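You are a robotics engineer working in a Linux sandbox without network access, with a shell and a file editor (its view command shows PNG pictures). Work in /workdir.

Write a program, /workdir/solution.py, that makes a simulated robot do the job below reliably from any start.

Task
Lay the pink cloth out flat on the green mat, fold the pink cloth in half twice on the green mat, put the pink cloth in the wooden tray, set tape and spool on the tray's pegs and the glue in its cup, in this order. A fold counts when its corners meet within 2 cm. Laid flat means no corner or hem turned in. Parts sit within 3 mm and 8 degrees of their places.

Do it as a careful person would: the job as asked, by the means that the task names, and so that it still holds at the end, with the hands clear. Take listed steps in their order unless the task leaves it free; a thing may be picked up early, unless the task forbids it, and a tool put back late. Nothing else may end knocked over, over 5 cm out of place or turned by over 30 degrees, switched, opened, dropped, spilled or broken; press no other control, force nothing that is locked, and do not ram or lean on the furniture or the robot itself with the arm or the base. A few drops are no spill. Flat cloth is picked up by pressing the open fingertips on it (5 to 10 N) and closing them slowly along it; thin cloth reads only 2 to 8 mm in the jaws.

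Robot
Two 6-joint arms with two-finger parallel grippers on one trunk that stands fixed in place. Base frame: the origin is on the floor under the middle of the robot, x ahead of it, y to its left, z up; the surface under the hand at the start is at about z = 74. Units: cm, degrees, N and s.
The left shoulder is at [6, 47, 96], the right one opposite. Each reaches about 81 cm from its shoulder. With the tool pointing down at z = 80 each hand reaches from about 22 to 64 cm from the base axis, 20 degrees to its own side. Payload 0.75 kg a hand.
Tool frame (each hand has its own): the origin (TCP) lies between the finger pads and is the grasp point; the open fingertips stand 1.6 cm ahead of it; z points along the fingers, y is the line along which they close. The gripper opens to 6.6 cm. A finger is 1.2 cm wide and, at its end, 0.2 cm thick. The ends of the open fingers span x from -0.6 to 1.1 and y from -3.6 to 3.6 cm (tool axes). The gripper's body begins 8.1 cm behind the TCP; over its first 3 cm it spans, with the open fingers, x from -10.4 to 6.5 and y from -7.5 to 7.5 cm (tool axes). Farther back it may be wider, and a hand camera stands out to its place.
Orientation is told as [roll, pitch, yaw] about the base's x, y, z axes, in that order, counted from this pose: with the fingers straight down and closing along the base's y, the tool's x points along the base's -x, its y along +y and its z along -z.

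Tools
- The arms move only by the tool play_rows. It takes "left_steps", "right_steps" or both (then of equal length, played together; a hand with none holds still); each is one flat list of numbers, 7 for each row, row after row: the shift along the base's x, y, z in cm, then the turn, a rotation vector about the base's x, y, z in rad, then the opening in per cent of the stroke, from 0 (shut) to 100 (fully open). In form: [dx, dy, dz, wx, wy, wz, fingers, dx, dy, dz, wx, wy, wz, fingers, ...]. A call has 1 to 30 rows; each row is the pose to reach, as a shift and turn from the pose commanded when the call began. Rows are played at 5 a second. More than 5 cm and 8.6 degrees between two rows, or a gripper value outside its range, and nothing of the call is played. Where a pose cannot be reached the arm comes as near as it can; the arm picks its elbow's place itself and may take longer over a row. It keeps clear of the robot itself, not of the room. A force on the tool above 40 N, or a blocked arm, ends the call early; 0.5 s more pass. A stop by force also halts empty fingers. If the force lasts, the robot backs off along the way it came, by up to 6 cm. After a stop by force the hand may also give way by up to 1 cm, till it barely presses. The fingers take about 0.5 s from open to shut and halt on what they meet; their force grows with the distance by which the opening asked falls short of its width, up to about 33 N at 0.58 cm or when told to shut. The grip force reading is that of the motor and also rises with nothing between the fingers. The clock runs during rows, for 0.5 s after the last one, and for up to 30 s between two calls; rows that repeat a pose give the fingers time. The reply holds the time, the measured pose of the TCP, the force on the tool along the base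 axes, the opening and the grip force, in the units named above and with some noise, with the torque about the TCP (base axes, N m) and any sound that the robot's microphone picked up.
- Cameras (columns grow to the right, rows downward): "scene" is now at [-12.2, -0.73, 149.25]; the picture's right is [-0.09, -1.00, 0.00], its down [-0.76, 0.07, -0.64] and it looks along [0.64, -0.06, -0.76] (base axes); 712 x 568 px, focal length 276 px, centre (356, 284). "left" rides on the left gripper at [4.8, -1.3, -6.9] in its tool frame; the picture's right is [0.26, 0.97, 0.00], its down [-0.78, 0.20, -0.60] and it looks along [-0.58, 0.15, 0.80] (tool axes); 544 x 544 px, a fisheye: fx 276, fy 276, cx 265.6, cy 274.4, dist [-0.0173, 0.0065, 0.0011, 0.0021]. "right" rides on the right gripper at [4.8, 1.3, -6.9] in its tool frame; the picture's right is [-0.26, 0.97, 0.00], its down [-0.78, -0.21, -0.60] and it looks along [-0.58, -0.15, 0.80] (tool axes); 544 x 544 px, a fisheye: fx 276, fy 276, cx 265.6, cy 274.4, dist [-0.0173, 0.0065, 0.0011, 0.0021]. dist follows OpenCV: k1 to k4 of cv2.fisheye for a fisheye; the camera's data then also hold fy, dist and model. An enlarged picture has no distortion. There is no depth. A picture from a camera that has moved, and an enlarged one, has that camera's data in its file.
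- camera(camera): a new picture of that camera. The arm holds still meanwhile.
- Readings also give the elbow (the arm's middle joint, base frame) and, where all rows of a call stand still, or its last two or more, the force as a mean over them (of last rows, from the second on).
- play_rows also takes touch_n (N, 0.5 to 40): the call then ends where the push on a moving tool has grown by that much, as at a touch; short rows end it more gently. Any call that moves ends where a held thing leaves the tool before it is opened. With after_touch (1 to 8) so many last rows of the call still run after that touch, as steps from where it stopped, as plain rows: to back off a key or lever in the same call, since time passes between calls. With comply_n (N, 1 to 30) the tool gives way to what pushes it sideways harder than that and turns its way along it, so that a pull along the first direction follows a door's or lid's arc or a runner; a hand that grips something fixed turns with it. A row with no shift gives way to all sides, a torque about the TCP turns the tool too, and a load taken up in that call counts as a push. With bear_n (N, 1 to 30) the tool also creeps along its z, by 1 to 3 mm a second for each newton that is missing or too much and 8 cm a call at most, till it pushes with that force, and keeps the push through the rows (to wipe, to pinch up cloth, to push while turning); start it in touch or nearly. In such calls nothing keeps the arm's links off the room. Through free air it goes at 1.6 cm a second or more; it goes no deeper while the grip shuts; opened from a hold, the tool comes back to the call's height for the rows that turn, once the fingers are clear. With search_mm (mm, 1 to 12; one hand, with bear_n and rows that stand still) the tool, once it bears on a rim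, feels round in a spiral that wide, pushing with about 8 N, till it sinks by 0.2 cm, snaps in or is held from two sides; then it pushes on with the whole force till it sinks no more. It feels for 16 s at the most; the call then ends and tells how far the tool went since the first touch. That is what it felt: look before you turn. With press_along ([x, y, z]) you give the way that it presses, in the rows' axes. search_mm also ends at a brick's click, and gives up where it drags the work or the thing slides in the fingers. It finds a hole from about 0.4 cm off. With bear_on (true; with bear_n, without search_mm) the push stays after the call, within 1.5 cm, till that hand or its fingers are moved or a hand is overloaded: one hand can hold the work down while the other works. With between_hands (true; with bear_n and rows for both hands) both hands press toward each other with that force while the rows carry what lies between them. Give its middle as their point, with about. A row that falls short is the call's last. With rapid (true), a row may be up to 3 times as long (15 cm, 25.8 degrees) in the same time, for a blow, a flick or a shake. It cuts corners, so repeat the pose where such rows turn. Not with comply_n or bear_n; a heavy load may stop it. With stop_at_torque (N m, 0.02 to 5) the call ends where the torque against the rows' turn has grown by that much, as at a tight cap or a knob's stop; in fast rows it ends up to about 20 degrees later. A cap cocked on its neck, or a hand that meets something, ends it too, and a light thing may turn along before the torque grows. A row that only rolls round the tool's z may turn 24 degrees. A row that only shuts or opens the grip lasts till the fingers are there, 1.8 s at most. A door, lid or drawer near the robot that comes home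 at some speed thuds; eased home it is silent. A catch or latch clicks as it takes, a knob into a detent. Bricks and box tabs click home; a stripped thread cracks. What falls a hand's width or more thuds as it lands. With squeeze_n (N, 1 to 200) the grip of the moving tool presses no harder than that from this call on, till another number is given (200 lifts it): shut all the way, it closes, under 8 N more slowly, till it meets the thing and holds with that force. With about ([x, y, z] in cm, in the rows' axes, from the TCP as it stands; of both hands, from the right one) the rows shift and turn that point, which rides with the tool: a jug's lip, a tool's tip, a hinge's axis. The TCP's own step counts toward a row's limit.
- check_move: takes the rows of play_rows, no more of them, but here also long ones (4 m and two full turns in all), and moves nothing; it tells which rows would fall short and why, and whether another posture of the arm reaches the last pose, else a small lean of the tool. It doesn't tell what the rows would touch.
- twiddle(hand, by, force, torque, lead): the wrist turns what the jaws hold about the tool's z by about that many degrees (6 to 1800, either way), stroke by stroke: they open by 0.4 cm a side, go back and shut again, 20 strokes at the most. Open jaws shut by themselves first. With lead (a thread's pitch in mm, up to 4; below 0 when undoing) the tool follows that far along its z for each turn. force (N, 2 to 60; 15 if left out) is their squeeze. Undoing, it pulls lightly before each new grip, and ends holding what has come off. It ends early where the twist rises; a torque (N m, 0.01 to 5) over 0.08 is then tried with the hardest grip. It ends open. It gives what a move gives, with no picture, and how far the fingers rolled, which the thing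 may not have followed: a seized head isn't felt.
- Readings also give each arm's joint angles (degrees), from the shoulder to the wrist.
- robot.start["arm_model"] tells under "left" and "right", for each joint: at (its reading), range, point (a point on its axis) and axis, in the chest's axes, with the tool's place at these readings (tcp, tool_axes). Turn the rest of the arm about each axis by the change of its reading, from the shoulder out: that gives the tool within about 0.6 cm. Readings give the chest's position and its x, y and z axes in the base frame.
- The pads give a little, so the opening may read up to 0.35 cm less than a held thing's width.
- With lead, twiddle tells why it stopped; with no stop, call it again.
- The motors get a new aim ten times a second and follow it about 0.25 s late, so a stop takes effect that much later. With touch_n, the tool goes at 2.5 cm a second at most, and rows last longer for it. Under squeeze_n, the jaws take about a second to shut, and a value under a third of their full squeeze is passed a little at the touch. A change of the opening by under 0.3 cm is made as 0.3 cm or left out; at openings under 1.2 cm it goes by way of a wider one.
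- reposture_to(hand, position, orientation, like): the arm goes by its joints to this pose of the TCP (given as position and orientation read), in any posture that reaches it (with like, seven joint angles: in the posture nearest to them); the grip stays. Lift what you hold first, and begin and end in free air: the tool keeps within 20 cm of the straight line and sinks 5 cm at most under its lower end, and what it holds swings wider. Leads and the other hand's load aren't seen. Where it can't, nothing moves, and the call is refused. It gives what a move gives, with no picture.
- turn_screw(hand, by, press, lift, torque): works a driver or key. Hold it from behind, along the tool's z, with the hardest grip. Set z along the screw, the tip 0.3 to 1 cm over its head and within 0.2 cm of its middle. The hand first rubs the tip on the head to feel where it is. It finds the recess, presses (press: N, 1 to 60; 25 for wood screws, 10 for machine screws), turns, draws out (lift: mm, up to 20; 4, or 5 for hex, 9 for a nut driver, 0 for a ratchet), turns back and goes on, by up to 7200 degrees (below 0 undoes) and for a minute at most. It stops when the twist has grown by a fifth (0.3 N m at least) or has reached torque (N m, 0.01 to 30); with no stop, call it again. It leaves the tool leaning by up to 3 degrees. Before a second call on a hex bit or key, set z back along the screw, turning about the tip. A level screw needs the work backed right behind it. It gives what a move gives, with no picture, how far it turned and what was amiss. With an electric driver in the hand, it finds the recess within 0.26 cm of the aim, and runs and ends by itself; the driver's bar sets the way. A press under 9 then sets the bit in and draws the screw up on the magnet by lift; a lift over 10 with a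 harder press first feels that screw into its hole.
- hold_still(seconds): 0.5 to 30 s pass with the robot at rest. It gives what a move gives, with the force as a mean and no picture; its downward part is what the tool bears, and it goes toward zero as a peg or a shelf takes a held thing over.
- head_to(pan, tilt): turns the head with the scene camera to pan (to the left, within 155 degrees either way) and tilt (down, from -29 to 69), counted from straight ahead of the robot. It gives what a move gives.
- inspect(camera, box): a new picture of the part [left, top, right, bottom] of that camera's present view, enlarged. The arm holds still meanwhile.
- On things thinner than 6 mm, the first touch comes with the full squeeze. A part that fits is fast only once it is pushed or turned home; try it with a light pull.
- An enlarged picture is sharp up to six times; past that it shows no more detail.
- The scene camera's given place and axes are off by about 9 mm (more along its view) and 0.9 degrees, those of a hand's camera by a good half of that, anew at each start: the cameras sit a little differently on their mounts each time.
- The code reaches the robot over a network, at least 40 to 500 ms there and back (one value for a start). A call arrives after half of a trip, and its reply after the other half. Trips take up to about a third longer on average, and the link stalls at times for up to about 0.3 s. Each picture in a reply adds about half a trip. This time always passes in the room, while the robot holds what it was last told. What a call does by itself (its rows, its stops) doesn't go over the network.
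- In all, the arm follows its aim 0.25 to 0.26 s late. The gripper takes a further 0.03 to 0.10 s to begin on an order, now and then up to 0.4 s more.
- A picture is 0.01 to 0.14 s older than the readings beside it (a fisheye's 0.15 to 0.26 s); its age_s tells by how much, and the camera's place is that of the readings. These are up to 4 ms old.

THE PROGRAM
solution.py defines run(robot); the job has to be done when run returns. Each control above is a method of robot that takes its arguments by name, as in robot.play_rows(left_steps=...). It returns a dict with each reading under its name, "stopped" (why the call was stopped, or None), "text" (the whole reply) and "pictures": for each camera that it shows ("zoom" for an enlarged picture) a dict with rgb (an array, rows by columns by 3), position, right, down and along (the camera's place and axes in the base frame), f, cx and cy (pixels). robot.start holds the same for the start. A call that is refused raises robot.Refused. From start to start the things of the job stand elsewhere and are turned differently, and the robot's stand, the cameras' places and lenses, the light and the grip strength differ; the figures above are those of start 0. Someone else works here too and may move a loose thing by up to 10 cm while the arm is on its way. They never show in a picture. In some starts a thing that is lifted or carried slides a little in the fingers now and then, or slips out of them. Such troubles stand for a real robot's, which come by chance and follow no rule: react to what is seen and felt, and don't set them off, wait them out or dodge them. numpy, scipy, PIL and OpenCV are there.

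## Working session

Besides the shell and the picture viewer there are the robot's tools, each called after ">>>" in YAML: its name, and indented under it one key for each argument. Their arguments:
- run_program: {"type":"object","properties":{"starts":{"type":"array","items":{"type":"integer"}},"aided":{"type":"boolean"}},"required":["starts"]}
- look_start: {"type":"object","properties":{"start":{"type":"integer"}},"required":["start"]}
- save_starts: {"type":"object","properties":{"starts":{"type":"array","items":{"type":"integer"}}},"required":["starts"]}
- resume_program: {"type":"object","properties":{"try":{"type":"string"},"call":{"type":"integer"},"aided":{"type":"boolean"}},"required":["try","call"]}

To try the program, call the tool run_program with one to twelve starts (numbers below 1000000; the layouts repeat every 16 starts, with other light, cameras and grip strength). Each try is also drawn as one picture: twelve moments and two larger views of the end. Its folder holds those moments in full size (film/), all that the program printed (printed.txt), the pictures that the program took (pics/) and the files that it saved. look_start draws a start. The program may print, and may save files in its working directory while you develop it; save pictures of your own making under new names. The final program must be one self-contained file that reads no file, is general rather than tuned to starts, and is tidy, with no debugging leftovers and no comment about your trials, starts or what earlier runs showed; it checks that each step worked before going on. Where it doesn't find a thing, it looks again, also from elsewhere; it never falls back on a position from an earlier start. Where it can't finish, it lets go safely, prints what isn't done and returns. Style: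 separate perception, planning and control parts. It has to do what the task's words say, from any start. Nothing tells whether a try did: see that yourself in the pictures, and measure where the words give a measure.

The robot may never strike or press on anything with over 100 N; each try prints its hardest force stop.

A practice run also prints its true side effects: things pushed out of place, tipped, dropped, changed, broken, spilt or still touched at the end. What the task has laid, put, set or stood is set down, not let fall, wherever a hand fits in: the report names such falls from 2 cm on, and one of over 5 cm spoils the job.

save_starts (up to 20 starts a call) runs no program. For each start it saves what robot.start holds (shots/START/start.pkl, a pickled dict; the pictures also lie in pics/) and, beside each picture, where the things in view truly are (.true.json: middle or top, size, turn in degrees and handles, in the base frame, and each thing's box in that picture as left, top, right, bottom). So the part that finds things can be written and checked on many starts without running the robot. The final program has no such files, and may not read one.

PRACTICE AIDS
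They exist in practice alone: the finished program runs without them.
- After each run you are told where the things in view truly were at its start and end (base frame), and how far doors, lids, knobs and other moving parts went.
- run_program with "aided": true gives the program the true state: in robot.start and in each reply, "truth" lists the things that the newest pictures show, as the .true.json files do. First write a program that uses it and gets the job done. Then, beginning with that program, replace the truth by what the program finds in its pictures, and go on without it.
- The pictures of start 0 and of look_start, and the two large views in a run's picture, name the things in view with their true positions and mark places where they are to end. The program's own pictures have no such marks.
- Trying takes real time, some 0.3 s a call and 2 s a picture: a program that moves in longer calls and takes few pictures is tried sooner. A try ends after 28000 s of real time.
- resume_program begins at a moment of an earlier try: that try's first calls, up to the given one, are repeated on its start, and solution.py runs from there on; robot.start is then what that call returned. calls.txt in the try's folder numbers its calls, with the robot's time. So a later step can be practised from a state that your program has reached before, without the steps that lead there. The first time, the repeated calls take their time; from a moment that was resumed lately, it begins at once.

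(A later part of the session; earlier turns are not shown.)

```bash
cd /workdir; cat src/70_spread.py src/75_fold.py
```

```text
# ======================================================================== the job: cloth

class ClothHands:
    """Finds the cloth, pinches it up and lets go of it."""

    def __init__(self, rig):
        self.rig = rig
        self.grips = {}

    def holding(self):
        return [side for side in SIDES if self.rig.holds(side)]

    def look(self):
        """The cloth's outline; where it is missing or cut off, the free hands leave and the view widens."""
        rig, centre = self.rig, np.array([47.0, 12.0])
        outline = find_cloth(rig.table_view(centre, (27.0, 48.0)), centre, 60.0)
        if outline is None or np.abs(outline.points - centre)[:, 1].max() > 47.0:
            rig.park(*[side for side in SIDES if side not in self.holding()])
            outline = find_cloth(rig.table_view(centre * [1, 0], (40.0, 75.0)), centre * [1, 0], 75.0)
        if outline is None:
            raise Trouble("the cloth is not in view")
        return outline

    def look_closely(self, outline, spots):
        """For each hand, the outline with the part about its spot as that hand's camera sees it."""
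        views = self.rig.look_closely(spots)
        return {side: refine_cloth(outline, view, lambda p: self.rig.clear_of_fingers(side, view, p))
                for side, view in views.items()}

    def release(self, *sides, park=True):
        if sides:
            self.rig.fingers(sides, ALONG_HEMS.width)
            if park:
                self.rig.park(*sides)

    def put_down(self):
        """Lowers whatever the hands still hold, and lets go of it."""
        rig, held = self.rig, self.holding()
        if any(rig.tips(side)[2] > MAT_Z + 5.0 for side in held):
            rig.follow({side: [rig.place(side).at_height(MAT_Z + 4.0)] for side in held}, may_stop=True)
        self.release(*SIDES)

    def lift(self, sides, height):
        """Lifts hands that have just shut on the cloth; tells whether they all hold it."""
        rig = self.rig
        rig.follow({side: [rig.place(side).moved(height * UP)] for side in sides}, speed=1.5, may_stop=True)
        return all(rig.holds(side) for side in sides)


class Pair:
    """Two grips on the cloth, which move like the ends of one bar so that the cloth is never twisted.

    The bar's way is the bearing from the right hand to the left one.
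    """

    def __init__(self, rig):
        self.rig = rig
        left, right = (rig.tips(side)[:2] for side in SIDES)
        self.middle, self.way, self.span = (left + right) / 2, bearing(left - right), norm(left - right)
        self.headings = {side: rig.aim[side].heading - self.way for side in SIDES}
        self.tilts = {side: 0.0 for side in SIDES}
        self.square = 90.0 + rig.mat.yaw

    def has_ahead(self, outline):
        """Whether the cloth lies on the bar's right, which is ahead once the bar is square."""
        return cross2(toward(self.way), outline.points.mean(0) - self.middle) < 0

    def places(self, middle, height, way=None, lean=(0.0, 0.0)):
        """The hands' places; lean is the level direction, in degrees long, in which the fingers are rolled."""
        way = self.square if way is None else way
        places = {}
        for side in SIDES:
            heading = self.headings[side] + way
            p = at(middle + SIGN[side] * toward(way) * self.span / 2, MAT_Z + height)
            places[side] = self.rig.arms[side].allowed(Place(p, heading, self.tilts[side], toward(heading + 90.0) @ lean))
        return places

    def follow(self, *steps, **options):
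        self.rig.follow({side: [step[side] for step in steps] for side in SIDES}, **options)

    def hang(self, middle, height):
        """Lifts the cloth clear of the table and turns the bar square to the mat."""
        turning = wrap(self.square - self.way)
        steps = [self.places(self.middle + u * (middle - self.middle), np.interp(u, (0, 1), (12.0, height)),
                             self.way + u * turning) for u in (0.35, 0.7, 1.0)]
        self.follow({side: self.rig.place(side).moved(7.0 * UP) for side in SIDES}, *steps, settle=1)

    def stretch(self, most):
        """Draws the hands apart until the cloth between them is taut, or this long."""
        rig = self.rig
        for side in 3 * SIDES:
            before = self.span
            if before > most - 1.0:
                break
            rig.fingers([side], *[0.0] * 10, bear_n=2.0, press_along=[0, SIGN[side], 0])
            self.span = norm(rig.tips("left") - rig.tips("right"))
            if self.span - before < 1.2:
                self.span -= 0.8
                break
        self.span = min(self.span, most)

    def lay(self, start, top, end):
        """Lowers the hanging cloth along a slope, so that it trails behind the hands."""
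        back = unit(start - end)
        self.follow(self.places(start, top), settle=4)
        self.follow(self.places(start - 2.0 * back, top - 3.5), self.places(end + 10.0 * back, 6.5),
                    self.places(end, 2.5), speed=2.5)


class Spreader(ClothHands):
    """Opens the cloth out by hanging it from corners and laying it down as a trail."""

    def __init__(self, rig):
        super().__init__(rig)
        self.misses = 0          # pinches in a row that caught nothing
        self.trails = 0          # lays from one hand since the last fresh start
        self.relays = 0          # lays from a hem since the last fresh start
        self.near_misses = 0     # lays that left the cloth nearly flat
        self.held_hem = None     # the bearing that the hem held last faces

    def run(self):
        """Works on the cloth until it lies flat on the mat; returns how it lies."""
        self.rig.park(*SIDES)
        for _ in range(45):
            try:
                held = self.holding()
                if len(held) == 1:
                    self.open_from_corner(held[0])
                elif held:
                    self.put_down()
                else:
                    sheet = Sheet(self.look(), self.rig.mat)
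                    if self.is_flat(sheet):
                        return sheet
                    self.work_on(sheet.outline)
            except Trouble as trouble:
                print("spreading:", trouble)
                if len(self.holding()) == 1:
                    self.release(OTHER[self.holding()[0]])
                else:
                    self.put_down()
        raise Trouble("the cloth does not lie flat")

    def is_flat(self, sheet):
        """Every pinch leaves a crease, so that small flaws count for less after several lays."""
        flaw, limit = sheet.flaw_as_open(), min(1.0 + 0.12 * self.near_misses, 1.5)
        self.near_misses += flaw < 2.0
        return flaw < limit and sheet.extent < MAT_HALF

    def work_on(self, outline):
        hems = share_hems(outline, self.rig.arms, self.held_hem)
        if hems and self.misses < 3 and self.relays < 4:
            self.lay_from_hem(outline, hems[self.misses // 2 % len(hems)])
        else:
            self.relays, self.trails, self.held_hem = 0, 0, None
            corners = heap_corners(outline)
            side = "left" if corners[0].xy[1] > 0 else "right"
            self.take_one_of(side, outline, corners, [ALONG_HEMS])

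    def take(self, outline, corners, style):
        """Pinches up these corners, one a hand, where the hands' cameras find them; tells whether all are held."""
        arms = self.rig.arms
        pinches = {side: plan_pinch(arms[side], corner, style) for side, corner in corners.items()}
        spots = {side: pinches[side].place._replace(p=at(c.xy + c.inward, MAT_Z)) for side, c in corners.items()}
        for side, close in self.look_closely(outline, spots).items():
            corner = close and close.corner_like(corners[side])
            if not corner:
                return False
            pinches[side] = plan_pinch(arms[side], corner, style) or pinches[side]
        self.rig.pinch(pinches)
        self.grips.update(pinches)
        return self.lift(pinches, 2.5)

    def take_one_of(self, side, outline, corners, styles):
        """Tries the corner and the style whose turn it is; after a miss the hand is taken away."""
        options = [(c, style) for c in corners for style in styles if plan_pinch(self.rig.arms[side], c, style)]
        if options:
            corner, style = options[self.misses % len(options)]
            if self.take(outline, {side: corner}, style):
                self.misses = 0
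                return True
        self.misses += 1
        self.release(side)
        return False

    def trail(self, side):
        """Hangs the cloth from one hand and lays it down behind that hand."""
        rig, sign = self.rig, SIGN[side]
        top, low = np.array([27.0, -sign * 13.0, 121.0]), np.array([62.0, sign * 20.0, MAT_Z + 3.0])
        heading = bearing(top - low) + self.grips[side].swing
        top, low = (rig.arms[side].allowed(Place(p, heading)) for p in (top, low))
        rig.go(side, rig.place(side).at_height(max(rig.tips(side)[2], 100.0)), top, settle=3)
        rig.go(side, low.moved(at(3.0 * unit((top.p - low.p)[:2]), 0.5)), low, speed=3.0)
        self.trails += 1

    def open_from_corner(self, keeper):
        """From one grip: a short trail passes its tip to the other hand, a long one leads to a whole hem."""
        rig, picker = self.rig, OTHER[keeper]
        self.trail(keeper)
        outline, grip = self.look(), rig.tips(keeper)[:2]
        tip = outline.farthest(lambda p: np.linalg.norm(p - grip, axis=1))
        if outline.depth(grip) < -12.0:
            self.release(keeper)
        elif norm(tip.xy - grip) < (CLOTH + 2.5, CLOTH - 1.0, CLOTH - 5.0)[min(self.trails, 3) - 1]:
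            self.release(keeper)
            self.take_one_of(picker, outline, [tip], [AT_TIP, ALONG_HEMS])
        else:
            outline = self.join(picker, outline, lambda o: shoulders(o, grip, SIGN[keeper]), [ACROSS_EDGE])
            self.lay_from_side(keeper, outline)

    def join(self, picker, outline, find, styles):
        """The free hand takes one of the corners that find picks; returns the outline it was taken from."""
        self.misses = 0
        while not self.take_one_of(picker, outline, find(outline), styles):
            if self.misses > 2:
                self.release(*SIDES)
                raise Trouble("the second hand found no hold")
            outline = self.look()
        return outline

    def lay_from_side(self, keeper, outline):
        """Lays the cloth from a corner and a point on a far hem, which bares the corner next to the held one."""
        rig, picker, pair = self.rig, OTHER[keeper], Pair(self.rig)
        if not pair.has_ahead(outline):
            y = 1.5 + SIGN[keeper] * (14.5 - pair.span / 2)
            pair.hang(np.array([30.0, y]), CLOTH + 3.0)
            pair.lay(np.array([26.0, y]), CLOTH + 3.0, np.array([64.0, y]))
            outline, grip, other = self.look(), rig.tips(keeper)[:2], rig.tips(picker)[:2]
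            if any(ends["left"].xy[0] + ends["right"].xy[0] < 2 * (grip[0] - 22.0) for ends in share_hems(outline, rig.arms)):
                self.held_hem = 0.0
                self.release(*SIDES)
                return
            self.release(picker, park=False)
            outline = self.join(picker, outline, lambda o: trailing_corners(o, grip, other), [AT_TIP, ALONG_HEMS])
        self.lay_flat(outline)

    def lay_from_hem(self, outline, ends):
        if self.take(outline, ends, AT_TIP):
            self.misses, self.relays = 0, self.relays + 1
            self.lay_flat(outline)
        else:
            self.misses += 1
            self.release(*SIDES)

    def lay_flat(self, outline):
        """Lays the cloth from one whole hem onto its place; the corners are let go while the hands draw outward."""
        rig, pair = self.rig, Pair(self.rig)
        ahead = 1.0 if pair.has_ahead(outline) else -1.0
        trail, middle = ahead * toward(rig.mat.yaw), spot_on_mat(rig.mat, (45.5, -2.0), CLOTH / 2)
        insets = np.array([self.grips[side].inset for side in SIDES])
        top = CLOTH - insets.min() + 2.5
        pair.headings = {side: self.grips[side].swing - ahead * (90.0 + SIGN[side] * 45.0) for side in SIDES}
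        pair.hang(middle, top + 0.5)
        pair.stretch(CLOTH - insets.sum() + 0.5)
        start = np.array([74.0, middle[1] + 3.0] if ahead > 0 else [24.0, middle[1]])
        pair.lay(start, top, middle - trail * (CLOTH / 2 - insets.mean()))
        outward = {side: at(3.0 * (SIGN[side] * toward(pair.square) - trail), 0.0) for side in SIDES}
        pair.follow({side: rig.place(side).moved(outward[side]) for side in SIDES}, speed=1.1, opening=4.0)
        rig.park(*SIDES)
        self.held_hem = bearing(-trail)


class Folder(ClothHands):
    """Folds the cloth by taking it up at both ends of the crease, so that its halves hang together."""
    HANG = CLOTH / 2 - 3.0       # from the fingertips to the hems
    HALF_WAY = 14.0              # from the first grip on the second crease to the other one

    def __init__(self, rig, patience):
        super().__init__(rig)
        self.patience = patience

    def checked(self, folds):
        sheet = Sheet(self.look(), self.rig.mat)
        if sheet.flaw_as_folded(folds) > self.patience or sheet.extent > MAT_HALF:
            raise Trouble(f"fold {folds} does not lie true")
        return sheet

    def take_edges(self, sheet, edges, inset, facing):
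        """Pinches up the middles of these edges, one a hand, with the hands facing inward (1) or outward (-1)."""
        rig = self.rig
        pinches = {side: pinch_at(rig.arms[side], sheet.edge_middle(k) + inset * sheet.inwards[k],
                                  bearing(facing * sheet.inwards[k])) for side, k in edges.items()}
        if not all(pinches.values()):
            raise Trouble("the cloth is out of reach")
        closer = self.look_closely(sheet.outline, {side: pinch.place for side, pinch in pinches.items()})
        if any(close is None or abs(close.depth(pinches[side].middle) - inset) > 1.0 for side, close in closer.items()):
            return False
        rig.pinch(pinches, exact=True)
        return self.lift(pinches, 1.5)

    def take_crease(self, sheet, edges, inset, facing):
        for _ in range(3):
            if self.take_edges(sheet, edges, inset, facing):
                return
            self.release(*edges)
            before, sheet = sheet, Sheet(self.look(), self.rig.mat)
            if np.abs(sheet.sides - before.sides).max() > 1.0:
                break
        raise Trouble("the crease could not be picked up")

    def lay(self, pair, way, end, back, drag):
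        """Hangs the cloth up, and lays it down toward end, dragging it that far so that its layers lie taut."""
        rig, lean = self.rig, 28.0 * back
        pair.follow(pair.places(pair.middle, self.HANG + 3.8, pair.way),
                    pair.places(end + (self.HANG + drag) * back, self.HANG + 2.5, way), speed=2.5, settle=3)
        pair.follow(pair.places(end + (drag + 1.5) * back, 3.8, way, lean), pair.places(end, 1.1, way, lean),
                    speed=2.0, settle=1)
        rig.fingers(SIDES, 2.5)
        pair.follow(*[{side: rig.place(side).moved(at(-2.5 * back, rise)) for side in SIDES} for rise in (2.5, 8.0)], speed=1.5)
        rig.park(*SIDES)

    def fold_once(self, sheet):
        """The crease runs from left to right and ends up on the far side."""
        mat = self.rig.mat
        self.take_crease(sheet, {"left": 0, "right": 2}, 1.6, 1.0)
        pair, ahead = Pair(self.rig), toward(mat.yaw)
        middle = spot_on_mat(mat, (40.5, -5.5), (CLOTH / 4, CLOTH / 2))
        self.lay(pair, pair.square, middle + ahead * (CLOTH / 4 - 1.5), -ahead, 6.0)
        return self.checked(1)

    def fold_again(self, strip):
        """The right hand lifts the middle of the first crease; the left one shuts on the ridge that this raises."""
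        rig = self.rig
        self.take_crease(strip, {"right": 3}, 0.9, -1.0)
        rig.go("right", rig.place("right").at_height(MAT_Z + 6.0), speed=1.5, settle=2)
        grip = rig.tips("right")[:2]
        along = unit(Sheet(self.look(), rig.mat).middles[1] - grip)
        ridge = Place(at(grip + (self.HALF_WAY - 0.5) * along, MAT_Z + 0.8), bearing(-along), 28.0)
        rig.go("left", *[ridge.moved(at(3.0 * along, rise)) for rise in (14.0, 6.0)], opening=STROKE, settle=1)
        rig.go("left", ridge, speed=1.5, settle=1)
        rig.reach("left", ridge, 0.25)
        if rig.fingers(["left"], *np.linspace(5.5, 0.0, 6), 0.0):
            rig.fingers(["left"], 0.0, 0.0)
        if len(self.holding()) < 2:
            raise Trouble("the ridge is not in both hands")
        pair = Pair(rig)
        pair.span, pair.tilts = self.HALF_WAY + 0.8, {side: rig.aim[side].tilt for side in SIDES}
        pair.follow(pair.places(pair.middle, 8.0, pair.way), speed=2.5)
        back = toward(70.0)
        middle = spot_on_mat(rig.mat, (42.5, -7.2), CLOTH / 3)
        self.lay(pair, 160.0, middle - back * (CLOTH / 4 - 1.5), back, 10.0)
        return self.checked(2)


class Stower(ClothHands):
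    """Scoops up the folded cloth by its crease and draws it into the tray, with the right hand."""
    SIDE = "right"
    ROLL = 30.0

    def run(self, packet, patience):
        rig = self.rig
        for _ in range(4):
            tray = rig.find_tray()
            try:
                if self.scoop(packet):
                    self.draw_into(tray)
            except Trouble as trouble:
                print("stowing:", trouble)
            self.put_down()
            tray = rig.find_tray()
            outline = find_cloth(rig.table_view(tray.origin, 22.0), tray.origin, 22.0, TRAY_Z + 0.4)
            if outline is not None and Sheet(outline, tray).extent < TRAY_HALF - 0.5:
                if Sheet(outline, tray).flaw_as_folded(2) < patience + 0.3:
                    return
            packet = Sheet(self.look(), rig.mat)
            if np.abs(tray.to_local(packet.outline.points)).max(1).min() < TRAY_HALF + 4.0:
                self.fetch(packet.outline, tray)
                break
            if packet.flaw_as_folded(2) > patience:
                break
        raise Trouble("the cloth does not lie folded in the tray")

    def scoop(self, packet):
        rig, side = self.rig, self.SIDE
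        point, inward = packet.edge_middle(2), packet.inwards[2]
        place = scoop_place(rig.arms[side], point, inward, self.ROLL, 3.5)
        close = self.look_closely(packet.outline, {side: Place(at(point, MAT_Z), place.heading)})[side]
        if close is None or abs(close.depth(point)) > 1.0:
            return False
        rig.go(side, place.moved(6.0 * UP), place, opening=3.5, settle=2)
        rig.reach(side, place, 0.3, tries=1)
        rig.press({side: 4.2 * inward}, 2.0)
        if rig.fingers([side], 2.0, 1.0, 0.0, 0.0):
            rig.fingers([side], 0.0, 0.0)
        return self.lift([side], 2.0)

    def draw_into(self, tray):
        """The cloth trails on the table and over the rim, so that its layers stay together."""
        rig, side = self.rig, self.SIDE

        def place(x, y, z):
            return Place(at(tray.to_base([x, y]), z), tray.yaw, 0.0, self.ROLL)

        high = MAT_Z + 7.0
        rig.go(side, rig.place(side).at_height(high), place(1.0, 25.0, high), speed=2.0)
        tray = fit_tray(rig.table_view(tray.to_base([-16.0, 0.0]), 20.0), tray) or rig.find_tray(park=False)
        rig.go(side, place(1.0, 13.0, high), speed=2.0)
        low = place(1.0, -7.25, TRAY_Z + 1.3)
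        rig.go(side, place(1.0, -0.25, TRAY_Z + 4.8), low, speed=1.5, settle=1)
        rig.fingers([side], 2.0)
        rig.go(side, place(1.0, -9.25, TRAY_Z + 2.8), place(1.0, -10.75, TRAY_Z + 6.3), place(1.0, -10.75, TRAY_Z + 13.0),
               speed=1.0)

    def fetch(self, outline, tray):
        """Takes a cloth that lies badly in or by the tray back to the mat."""
        rig, side = self.rig, self.SIDE
        spots = np.mgrid[-7.0:7.1:1.0, -7.0:30.1:1.0].reshape(2, -1).T
        spots = tray.to_base(spots[np.abs(spots[:, 1] - TRAY_HALF) > 5.0])
        spot = max(spots, key=outline.depth)
        pinch = pinch_at(rig.arms[side], spot, tray.yaw)
        if pinch is None or outline.depth(spot) < 0.0:
            return
        rig.go(side, pinch.place.moved(10.0 * UP))
        rig.pinch({side: pinch._replace(place=pinch.place.moved(0.6 * UP))})
        if self.lift([side], 28.0):
            over_mat = Place(at(rig.mat.origin, MAT_Z + 28.0), tray.yaw)
            rig.go(side, over_mat, over_mat.moved([0.0, -10.0, -24.0]), may_stop=True)
        self.put_down()
```

```bash
cd /workdir; cat src/20_cloth_vision.py src/90_parts.py src/95_job.py src/55_part_plan.py
```

```text
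# ======================================================================== perception: cloth

CLOTH_Z = MAT_Z + 0.3


class Corner(NamedTuple):
    xy: np.ndarray
    inward: np.ndarray
    angle: float


def cloth_mask(rgb):
    return cv2.morphologyEx(colour_mask(rgb, (156, 3), 45, 70), cv2.MORPH_OPEN, disc(3))


class Outline:
    """The cloth's silhouette on the table, as evenly spaced points, counter-clockwise."""
    PITCH = 0.2

    def __init__(self, points):
        if cv2.contourArea(points.astype(np.float32), oriented=True) < 0:
            points = points[::-1]
        loop = np.vstack([points, points[:1]])
        run = np.r_[0.0, np.cumsum(np.linalg.norm(np.diff(loop, axis=0), axis=1))]
        steps = np.arange(0.0, run[-1], self.PITCH)
        self.points = np.c_[np.interp(steps, run, loop[:, 0]), np.interp(steps, run, loop[:, 1])]
        self.area = cv2.contourArea(self.points.astype(np.float32))
        self.middle = cv2.minAreaRect(self.points.astype(np.float32))[0] * np.ones(2)

    def depth(self, xy):
        """How far inside the outline a point lies; below zero outside."""
        return cv2.pointPolygonTest(self.points.astype(np.float32), (float(xy[0]), float(xy[1])), True)

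    def legs(self, length):
        k = int(length / self.PITCH)
        return np.roll(self.points, -k, 0) - self.points, np.roll(self.points, k, 0) - self.points

    def angles(self, length):
        ahead, behind = self.legs(length)
        return np.degrees(np.arctan2(cross2(ahead, behind), (ahead * behind).sum(1))) % 360.0

    def corner_at(self, index):
        ahead = self.legs(3.5)[0][index]
        angle = self.angles(3.5)[index]
        return Corner(self.points[index], toward(bearing(ahead) + angle / 2), angle)

    def corners(self, widest=135.0):
        angles = (self.angles(1.2) + self.angles(2.6)) / 2
        least = np.min([np.roll(angles, k) for k in range(-10, 11)], 0)
        return [self.corner_at(i) for i in np.nonzero((angles == least) & (angles < widest))[0]]

    def farthest(self, score):
        """The corner at the point with the highest score."""
        return self.corner_at(int(np.argmax(score(self.points))))

    def corner_like(self, seen):
        """The corner that answers to one seen in another picture, or None."""
        options = self.corners(160.0)
        if seen.angle > 125.0:
            options.append(self.farthest(lambda p: -np.linalg.norm(p - seen.xy, axis=1)))
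        options = [c for c in options if norm(c.xy - seen.xy) < 4.0 and c.inward @ seen.inward > 0.6]
        return min(options, key=lambda c: norm(c.xy - seen.xy) + c.angle / 20.0, default=None)


def trace(top, mask):
    contour = largest_contour(mask)
    if contour is None or cv2.contourArea(contour) * top.cell ** 2 < 40.0:
        return None
    return Outline(top.to_base(cv2.approxPolyDP(contour, 1.0, True)[:, 0]))


def find_cloth(view, centre, half, z=CLOTH_Z):
    top = TopView(view, centre, half, z)
    return trace(top, cloth_mask(top.rgb))


def refine_cloth(outline, view, sees):
    """The outline, redrawn from a closer view at those points that this view sees."""
    top = TopView(view, outline.middle, 36.0, CLOTH_Z)
    known = cv2.fillPoly(np.zeros(top.rgb.shape[:2], np.uint8), [top.to_pixels(outline.points).round().astype(int)], 1)
    return trace(top, cv2.morphologyEx(np.where(sees(top.points), cloth_mask(top.rgb), known), cv2.MORPH_OPEN, disc(3)))


class Hem(NamedTuple):
    """Two corners that look like the ends of one hem; the cloth lies to the left of the way between them."""
    first: Corner
    second: Corner
    doubt: float


def find_hems(outline):
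    hems = []
    for first, second in itertools.permutations(outline.corners(), 2):
        chord = second.xy - first.xy
        outside = cross2(outline.points - first.xy, unit(chord)).max()
        slants = (wrap(bearing(first.inward) - bearing(chord) - 45.0),
                  wrap(bearing(second.inward) - bearing(chord) - 135.0))
        inside = -outline.depth(first.xy + chord / 2)
        if CLOTH - 11.0 < norm(chord) < CLOTH + 2.5 and max(outside, inside) < 4.5 and max(np.abs(slants)) < 45.0:
            doubt = (abs(norm(chord) - CLOTH) + outside + max(inside, 0.0) + sum(np.abs(slants)) / 15.0
                     + (abs(first.angle - 90.0) + abs(second.angle - 90.0)) / 15.0)
            hems.append(Hem(first, second, doubt))
    return sorted(hems, key=lambda hem: hem.doubt)


def hem_line(hem):
    """A point on a hem near its start, and the hem's direction; the corners themselves may be curled."""
    n = len(hem)
    if n < 40:
        return None
    return np.median(hem[12:min(45, n // 2)], 0), unit(hem[-n // 4:-n // 10].mean(0) - hem[n // 10:n // 4].mean(0))


def crossing(first, second, default):
    if first is None or second is None or abs(cross2(first[1], second[1])) < 0.5:
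        return default
    return first[0] + first[1] * cross2(second[0] - first[0], second[1]) / cross2(first[1], second[1])


class Sheet:
    """An outline taken as a rectangle: its corners are far left, near left, near right and far right."""
    DIAGONALS = np.array([[1, 1], [-1, 1], [-1, -1], [1, -1]])

    def __init__(self, outline, frame):
        self.outline = outline
        local = frame.to_local(outline.points)
        ends = np.array([np.argmax(local @ way) for way in self.DIAGONALS])
        hems = np.split(np.roll(outline.points, -ends[0], 0), (ends[1:] - ends[0]) % len(local))
        self.corners = np.array([crossing(hem_line(hems[k - 1][::-1]), hem_line(hems[k]), outline.points[ends[k]])
                                 for k in range(4)])
        chords = np.roll(self.corners, -1, 0) - self.corners
        self.middles = self.corners + chords / 2                  # left, near, right, far
        self.inwards = np.array([toward(bearing(chord) + 90.0) for chord in chords])
        self.sides = np.linalg.norm(chords, axis=1)
        self.diagonals = np.linalg.norm(self.corners[:2] - self.corners[2:], axis=1)
        self.chamfers = np.array([-outline.depth(corner) for corner in self.corners])
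        self.dents = np.array([((hem[15:-15] - middle) @ inward).max(initial=0.0)
                               for hem, middle, inward in zip(hems, self.middles, self.inwards)])
        self.extent = np.abs(local).max()
        self.cover = outline.area / CLOTH ** 2

    def edge_middle(self, k):
        """The point of the outline half way between two corners."""
        offsets = self.outline.points - self.middles[k]
        score = np.abs(cross2(self.inwards[k], offsets)) + 0.1 * np.abs(offsets @ self.inwards[k])
        return self.middles[k] + self.inwards[k] * (offsets[score.argmin()] @ self.inwards[k])

    def flaw_as_open(self):
        """The worst departure from an open, flat cloth; up to 1 is good."""
        return max((1.0 - self.cover) / 0.05, (CLOTH - self.sides.min()) / 1.3, self.dents.max() / 1.3,
                   (CLOTH * math.sqrt(2) - self.diagonals.min()) / 1.8, self.chamfers.max() / 1.4)

    def flaw_as_folded(self, folds):
        """The worst departure from a cloth folded this often; a layer that misses its mate makes a side longer."""
        excess = self.sides - ([CLOTH / 2, CLOTH, CLOTH / 2, CLOTH] if folds == 1 else CLOTH / 2)
        return max(excess.max() / 1.0, -excess.min() / 1.8, abs(self.diagonals[0] - self.diagonals[1]) / 2.5,
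                   self.dents.max() / 1.5, self.chamfers.max() / 1.8, abs(self.cover * 2 ** folds - 1.0) / 0.09)


# ======================================================================== the job: parts

class Hold(NamedTuple):
    """A held part's foot and axis in the tool's axes, the foot counted from the fingertips."""
    foot: np.ndarray
    axis: np.ndarray


class Setter:
    """Sets the parts on their pegs and in the cup, with the right hand."""
    SIDE = "right"

    def __init__(self, rig):
        self.rig, self.arm = rig, rig.arms[self.SIDE]
        self.tray = None

    def survey(self):
        """Finds the tray, and where the parts stand."""
        rig = self.rig
        rig.park(self.SIDE)
        centre = rig.mat.to_base([0.0, -38.0])
        view = rig.table_view(centre, (28.0, 30.0), 10.0)
        self.tray = find_tray(view, centre)
        if self.tray is None:
            raise Trouble("the tray is not in view")
        standing = {}
        for part in PARTS:
            foot = find_part(view, part, self.tray.to_base([-14.0, 0.0]), 32.0)
            if foot is not None and self.level_at(foot) != TABLE_Z:
                foot = find_part(view, part, foot, 2.0, self.level_at(foot))
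            if foot is not None:
                standing[part] = foot
        return standing

    def level_at(self, xy):
        x, y = self.tray.to_local(xy)
        if TRAY_NEAR - 1.0 < x < TRAY_HALF and abs(y) < TRAY_HALF + 1.0:
            return TRAY_Z
        return MAT_Z if np.abs(self.rig.mat.to_local(xy)).max() < MAT_HALF else TABLE_Z

    def is_seated(self, part, foot):
        return foot is not None and norm(self.tray.to_local(foot) - part.seat) < 0.35

    def run(self):
        for _ in range(7):
            try:
                standing = self.survey()
                todo = [part for part in PARTS if not self.is_seated(part, standing.get(part))]
                if not todo:
                    return
                if todo[0] not in standing:
                    raise Trouble(f"the {todo[0].name} is not in view")
                foot = standing.pop(todo[0])
                self.set(todo[0], foot, Room(self.arm, self.tray, standing))
            except Trouble as trouble:
                print("setting:", trouble)
                self.let_go()
        raise Trouble("not all parts are in their places")

    def let_go(self):
        rig = self.rig
        rig.fingers([self.SIDE], min(max(rig.width(self.SIDE) + 1.2, 4.5), STROKE))

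    def set(self, part, foot, room):
        rig, side = self.rig, self.SIDE
        hold = self.pick(part, foot, room)
        above = self.over_seat(part, hold, part.lip + 0.7)
        rig.go(side, *room.route(part, rig.place(side), above), speed=2.0, settle=2)
        if not any(self.insert(part, hold) for _ in range(3)):
            raise Trouble(f"the {part.name} does not go home")
        rig.fingers([side], grasp_opening(part))
        rig.go(side, rig.place(side).moved((part.height - part.grip + 2.0) * UP), speed=1.5)

    def pick(self, part, expected, room):
        rig, side = self.rig, self.SIDE
        grasp = room.grasp(part, expected)
        above = grasp.at_height(expected[2] + max(part.height, 3.0) + 1.5)
        if part.height > 5.0:
            above = above.moved(at(-3.0 * toward(above.heading), 0.0))
        rig.go(side, above.at_height(TABLE_Z + 15.0), above, opening=STROKE, settle=2)
        foot = refit_part(rig.hand_view(side), part, expected)
        if foot is None:
            raise Trouble(f"the {part.name} is not where it was")
        grasp = grasp._replace(p=foot + part.grip * UP)
        rig.opening[side] = grasp_opening(part)
        rig.home_in(side, grasp.at_height(foot[2] + part.height + 0.5), 0.2)
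        rig.go(side, grasp, speed=1.0, settle=1)
        rig.fingers([side], 0.0, 0.0, squeeze_n=part.squeeze)
        if abs(rig.width(side) - 2 * part.radius + 0.2) > 0.5:
            raise Trouble(f"the {part.name} is not in the hand")
        R = rig.pose(side)[1]
        return Hold((foot - rig.tips(side)) @ R * [1, 0, 1], UP @ R * [1, 0, 1])

    def over_seat(self, part, hold, height):
        """The place at which the held part stands upright, this high over its seat."""
        tilt = math.degrees(math.atan2(-hold.axis[0], -hold.axis[2]))
        place = Place(at(self.tray.to_base(part.seat), TRAY_Z + height), self.tray.yaw, tilt)
        return place.moved(-self.arm.rotation(place) @ hold.foot)

    def sight(self, part, hold):
        """Sees the tray and the held part in one picture; returns how the part is held."""
        rig = self.rig
        view, tips, R = rig.hand_view(self.SIDE), rig.tips(self.SIDE), rig.pose(self.SIDE)[1]
        self.tray = fit_tray(view, self.tray) or self.tray
        foot, axis, share = fit_part(view, part, tips + R @ hold.foot, turn("z", rig.aim[self.SIDE].heading),
                                     (0.2, 0.05, 0.06, 0.003, 0.02))
        if share < 0.35:
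            raise Trouble(f"the {part.name} has shifted in the hand")
        return Hold((foot - tips) @ R, axis @ R)

    def height_over_seat(self, hold):
        return (self.rig.tips(self.SIDE) + self.rig.pose(self.SIDE)[1] @ hold.foot)[2] - TRAY_Z

    def insert(self, part, hold):
        """One try at lowering the part onto its seat; after a miss it is over the seat again."""
        rig, side = self.rig, self.SIDE
        hold = self.sight(part, hold)
        rig.home_in(side, self.over_seat(part, hold, part.lip + 0.3), 0.08)
        rig.sink(side, 1.2, touch_n=5.0)
        if self.height_over_seat(hold) > part.lip - 0.55:
            rig.fingers([side], 0.0, 0.0, 0.0, bear_n=6.0, search_mm=3, press_along=[0, 0, -1])
        hold = self.sight(part, hold)
        if self.height_over_seat(hold) > part.lip - 0.55:
            rig.go(side, self.over_seat(part, hold, part.lip + 0.7), speed=1.0, settle=2)
            return False
        rig.go(side, self.over_seat(part, hold, 0.0), speed=0.6, settle=1, may_stop=True)
        return True


# ======================================================================== the whole job

def fold_and_stow(rig, todo):
    """Takes the cloth through its steps; where one fails, the cloth is spread out afresh."""
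    steps = list(todo)
    for patience in (1.0, 1.1, 1.3, 1.6, 2.0):
        todo[:] = steps
        sheet = Spreader(rig).run()
        todo.pop(0)
        folder = Folder(rig, patience)
        try:
            packet = folder.fold_again(folder.fold_once(sheet))
            todo.pop(0)
            Stower(rig).run(packet, patience)
            todo.pop(0)
            return
        except Trouble as trouble:
            print("starting over with the cloth:", trouble)
            folder.put_down()
    raise Trouble("the cloth keeps failing")


def run(robot):
    rig = Rig(robot)
    todo = ["lay the cloth out flat", "fold it twice", "put it in the tray", "set tape, spool and glue"]
    try:
        rig.calibrate()
        fold_and_stow(rig, todo)
        Setter(rig).run()
    except (Trouble, robot.Refused) as trouble:
        print(f"gave up ({trouble}); not done: {', '.join(todo)}")
        rig.let_go_safely()


# ======================================================================== planning: parts

class Room:
    """What stands about the tray, for telling how clear of it a hand and its load stay."""
    DECK = (19.3, 83.6)          # the robot's own deck ends at this x, and is this high

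    def __init__(self, arm, tray, standing):
        self.arm, self.tray = arm, tray
        self.posts = [(foot, part.radius, foot[2] + part.height) for part, foot in standing.items()]
        self.posts += [(tray.to_base(part.seat), radius, TRAY_Z + part.lip) for part, radius in zip(PARTS, (1.2, 0.5, 2.3))]
        self.posts.append((arm.shoulder, 9.0, arm.shoulder[2]))

    def clearance(self, points):
        z = points[:, 2]
        gaps = [np.maximum(np.linalg.norm(points[:, :2] - xy[:2], axis=1) - radius, z - top) for xy, radius, top in self.posts]
        gaps.append(np.maximum(np.abs(self.tray.to_local(points)).max(1) - TRAY_HALF, z - TRAY_RIM_Z))
        gaps.append(np.maximum(points[:, 0] - self.DECK[0], z - self.DECK[1]))
        return float(np.min(gaps))

    def hand_clearance(self, place, opening):
        fingers = [(x * (0.65 + 0.28 * h), side * (opening / 2 + thick * min(0.25 + 0.38 * h, 2.6)), -h)
                   for h in (0.0, 1.2, 2.5, 4.0, 6.0, 8.0) for x in (-1, 0, 1) for side in (-1, 1) for thick in (0, 1)]
        body = [(x, y * half, -9.7) for x, half in ((-10.7, 3.0), (-7.0, 4.0), (-3.0, 7.5), (0.0, 7.5), (3.0, 7.5))
                for y in (-1.0, -0.5, 0.0, 0.5, 1.0)]
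        camera = [(x, y, -7.5) for x in (4.0, 6.2) for y in (-3.0, 0.0, 3.0)]
        return self.clearance(place.p + np.array(fingers + body + camera) @ self.arm.rotation(place).T)

    def grasp(self, part, foot):
        """The grasp from above that stays clearest, is little tilted and needs little turning afterwards."""
        def merit(place):
            clearance = min(self.hand_clearance(place.moved(rise * UP), grasp_opening(part)) for rise in (0.0, 2.0, 4.0))
            return min(clearance, 1.3) - abs(place.tilt) / 60.0 - abs(place.heading - self.tray.yaw) / 200.0

        places = [Place(foot + part.grip * UP, heading, tilt) for heading in range(-105, 106, 15) for tilt in (0, -10, -20)]
        return max(places, key=merit)

    def route(self, part, start, end):
        """Places that take a held part round whatever stands between, staying low for as long as they can."""
        def clearance(path):
            ring = np.array([at(part.radius * toward(a), z - part.grip) for a in range(0, 360, 30) for z in (0.0, part.height)])
            places = [Place(*(np.add(m, u * np.subtract(n, m)) for m, n in zip(a, b)))
                      for a, b in zip([start] + path, path) for u in np.linspace(0.1, 1.0, 10)]
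            return min(min(self.clearance(place.p + ring), self.hand_clearance(place, 2 * part.radius)) for place in places)

        way, options = unit((end.p - start.p)[:2]), []
        for level, aside, back in itertools.product((0.0, 1.5, 7.0), (0.0, 4.0, -4.0, 8.0, -8.0), (5.5, 11.0)):
            via = end._replace(p=at(end.p[:2] - back * way + aside * way[::-1] * [-1, 1], end.p[2] + level))
            for rise in (start.p[2] + 1.3, via.p[2]):
                path = [start.at_height(rise), via._replace(heading=(start.heading + end.heading) / 2), end.moved(level * UP), end]
                options.append((clearance(path[:3]), path))
                if options[-1][0] > 0.3:
                    return path
        return max(options, key=lambda option: option[0])[1]


def grasp_opening(part):
    return min(2 * part.radius + 1.7, STROKE)
```

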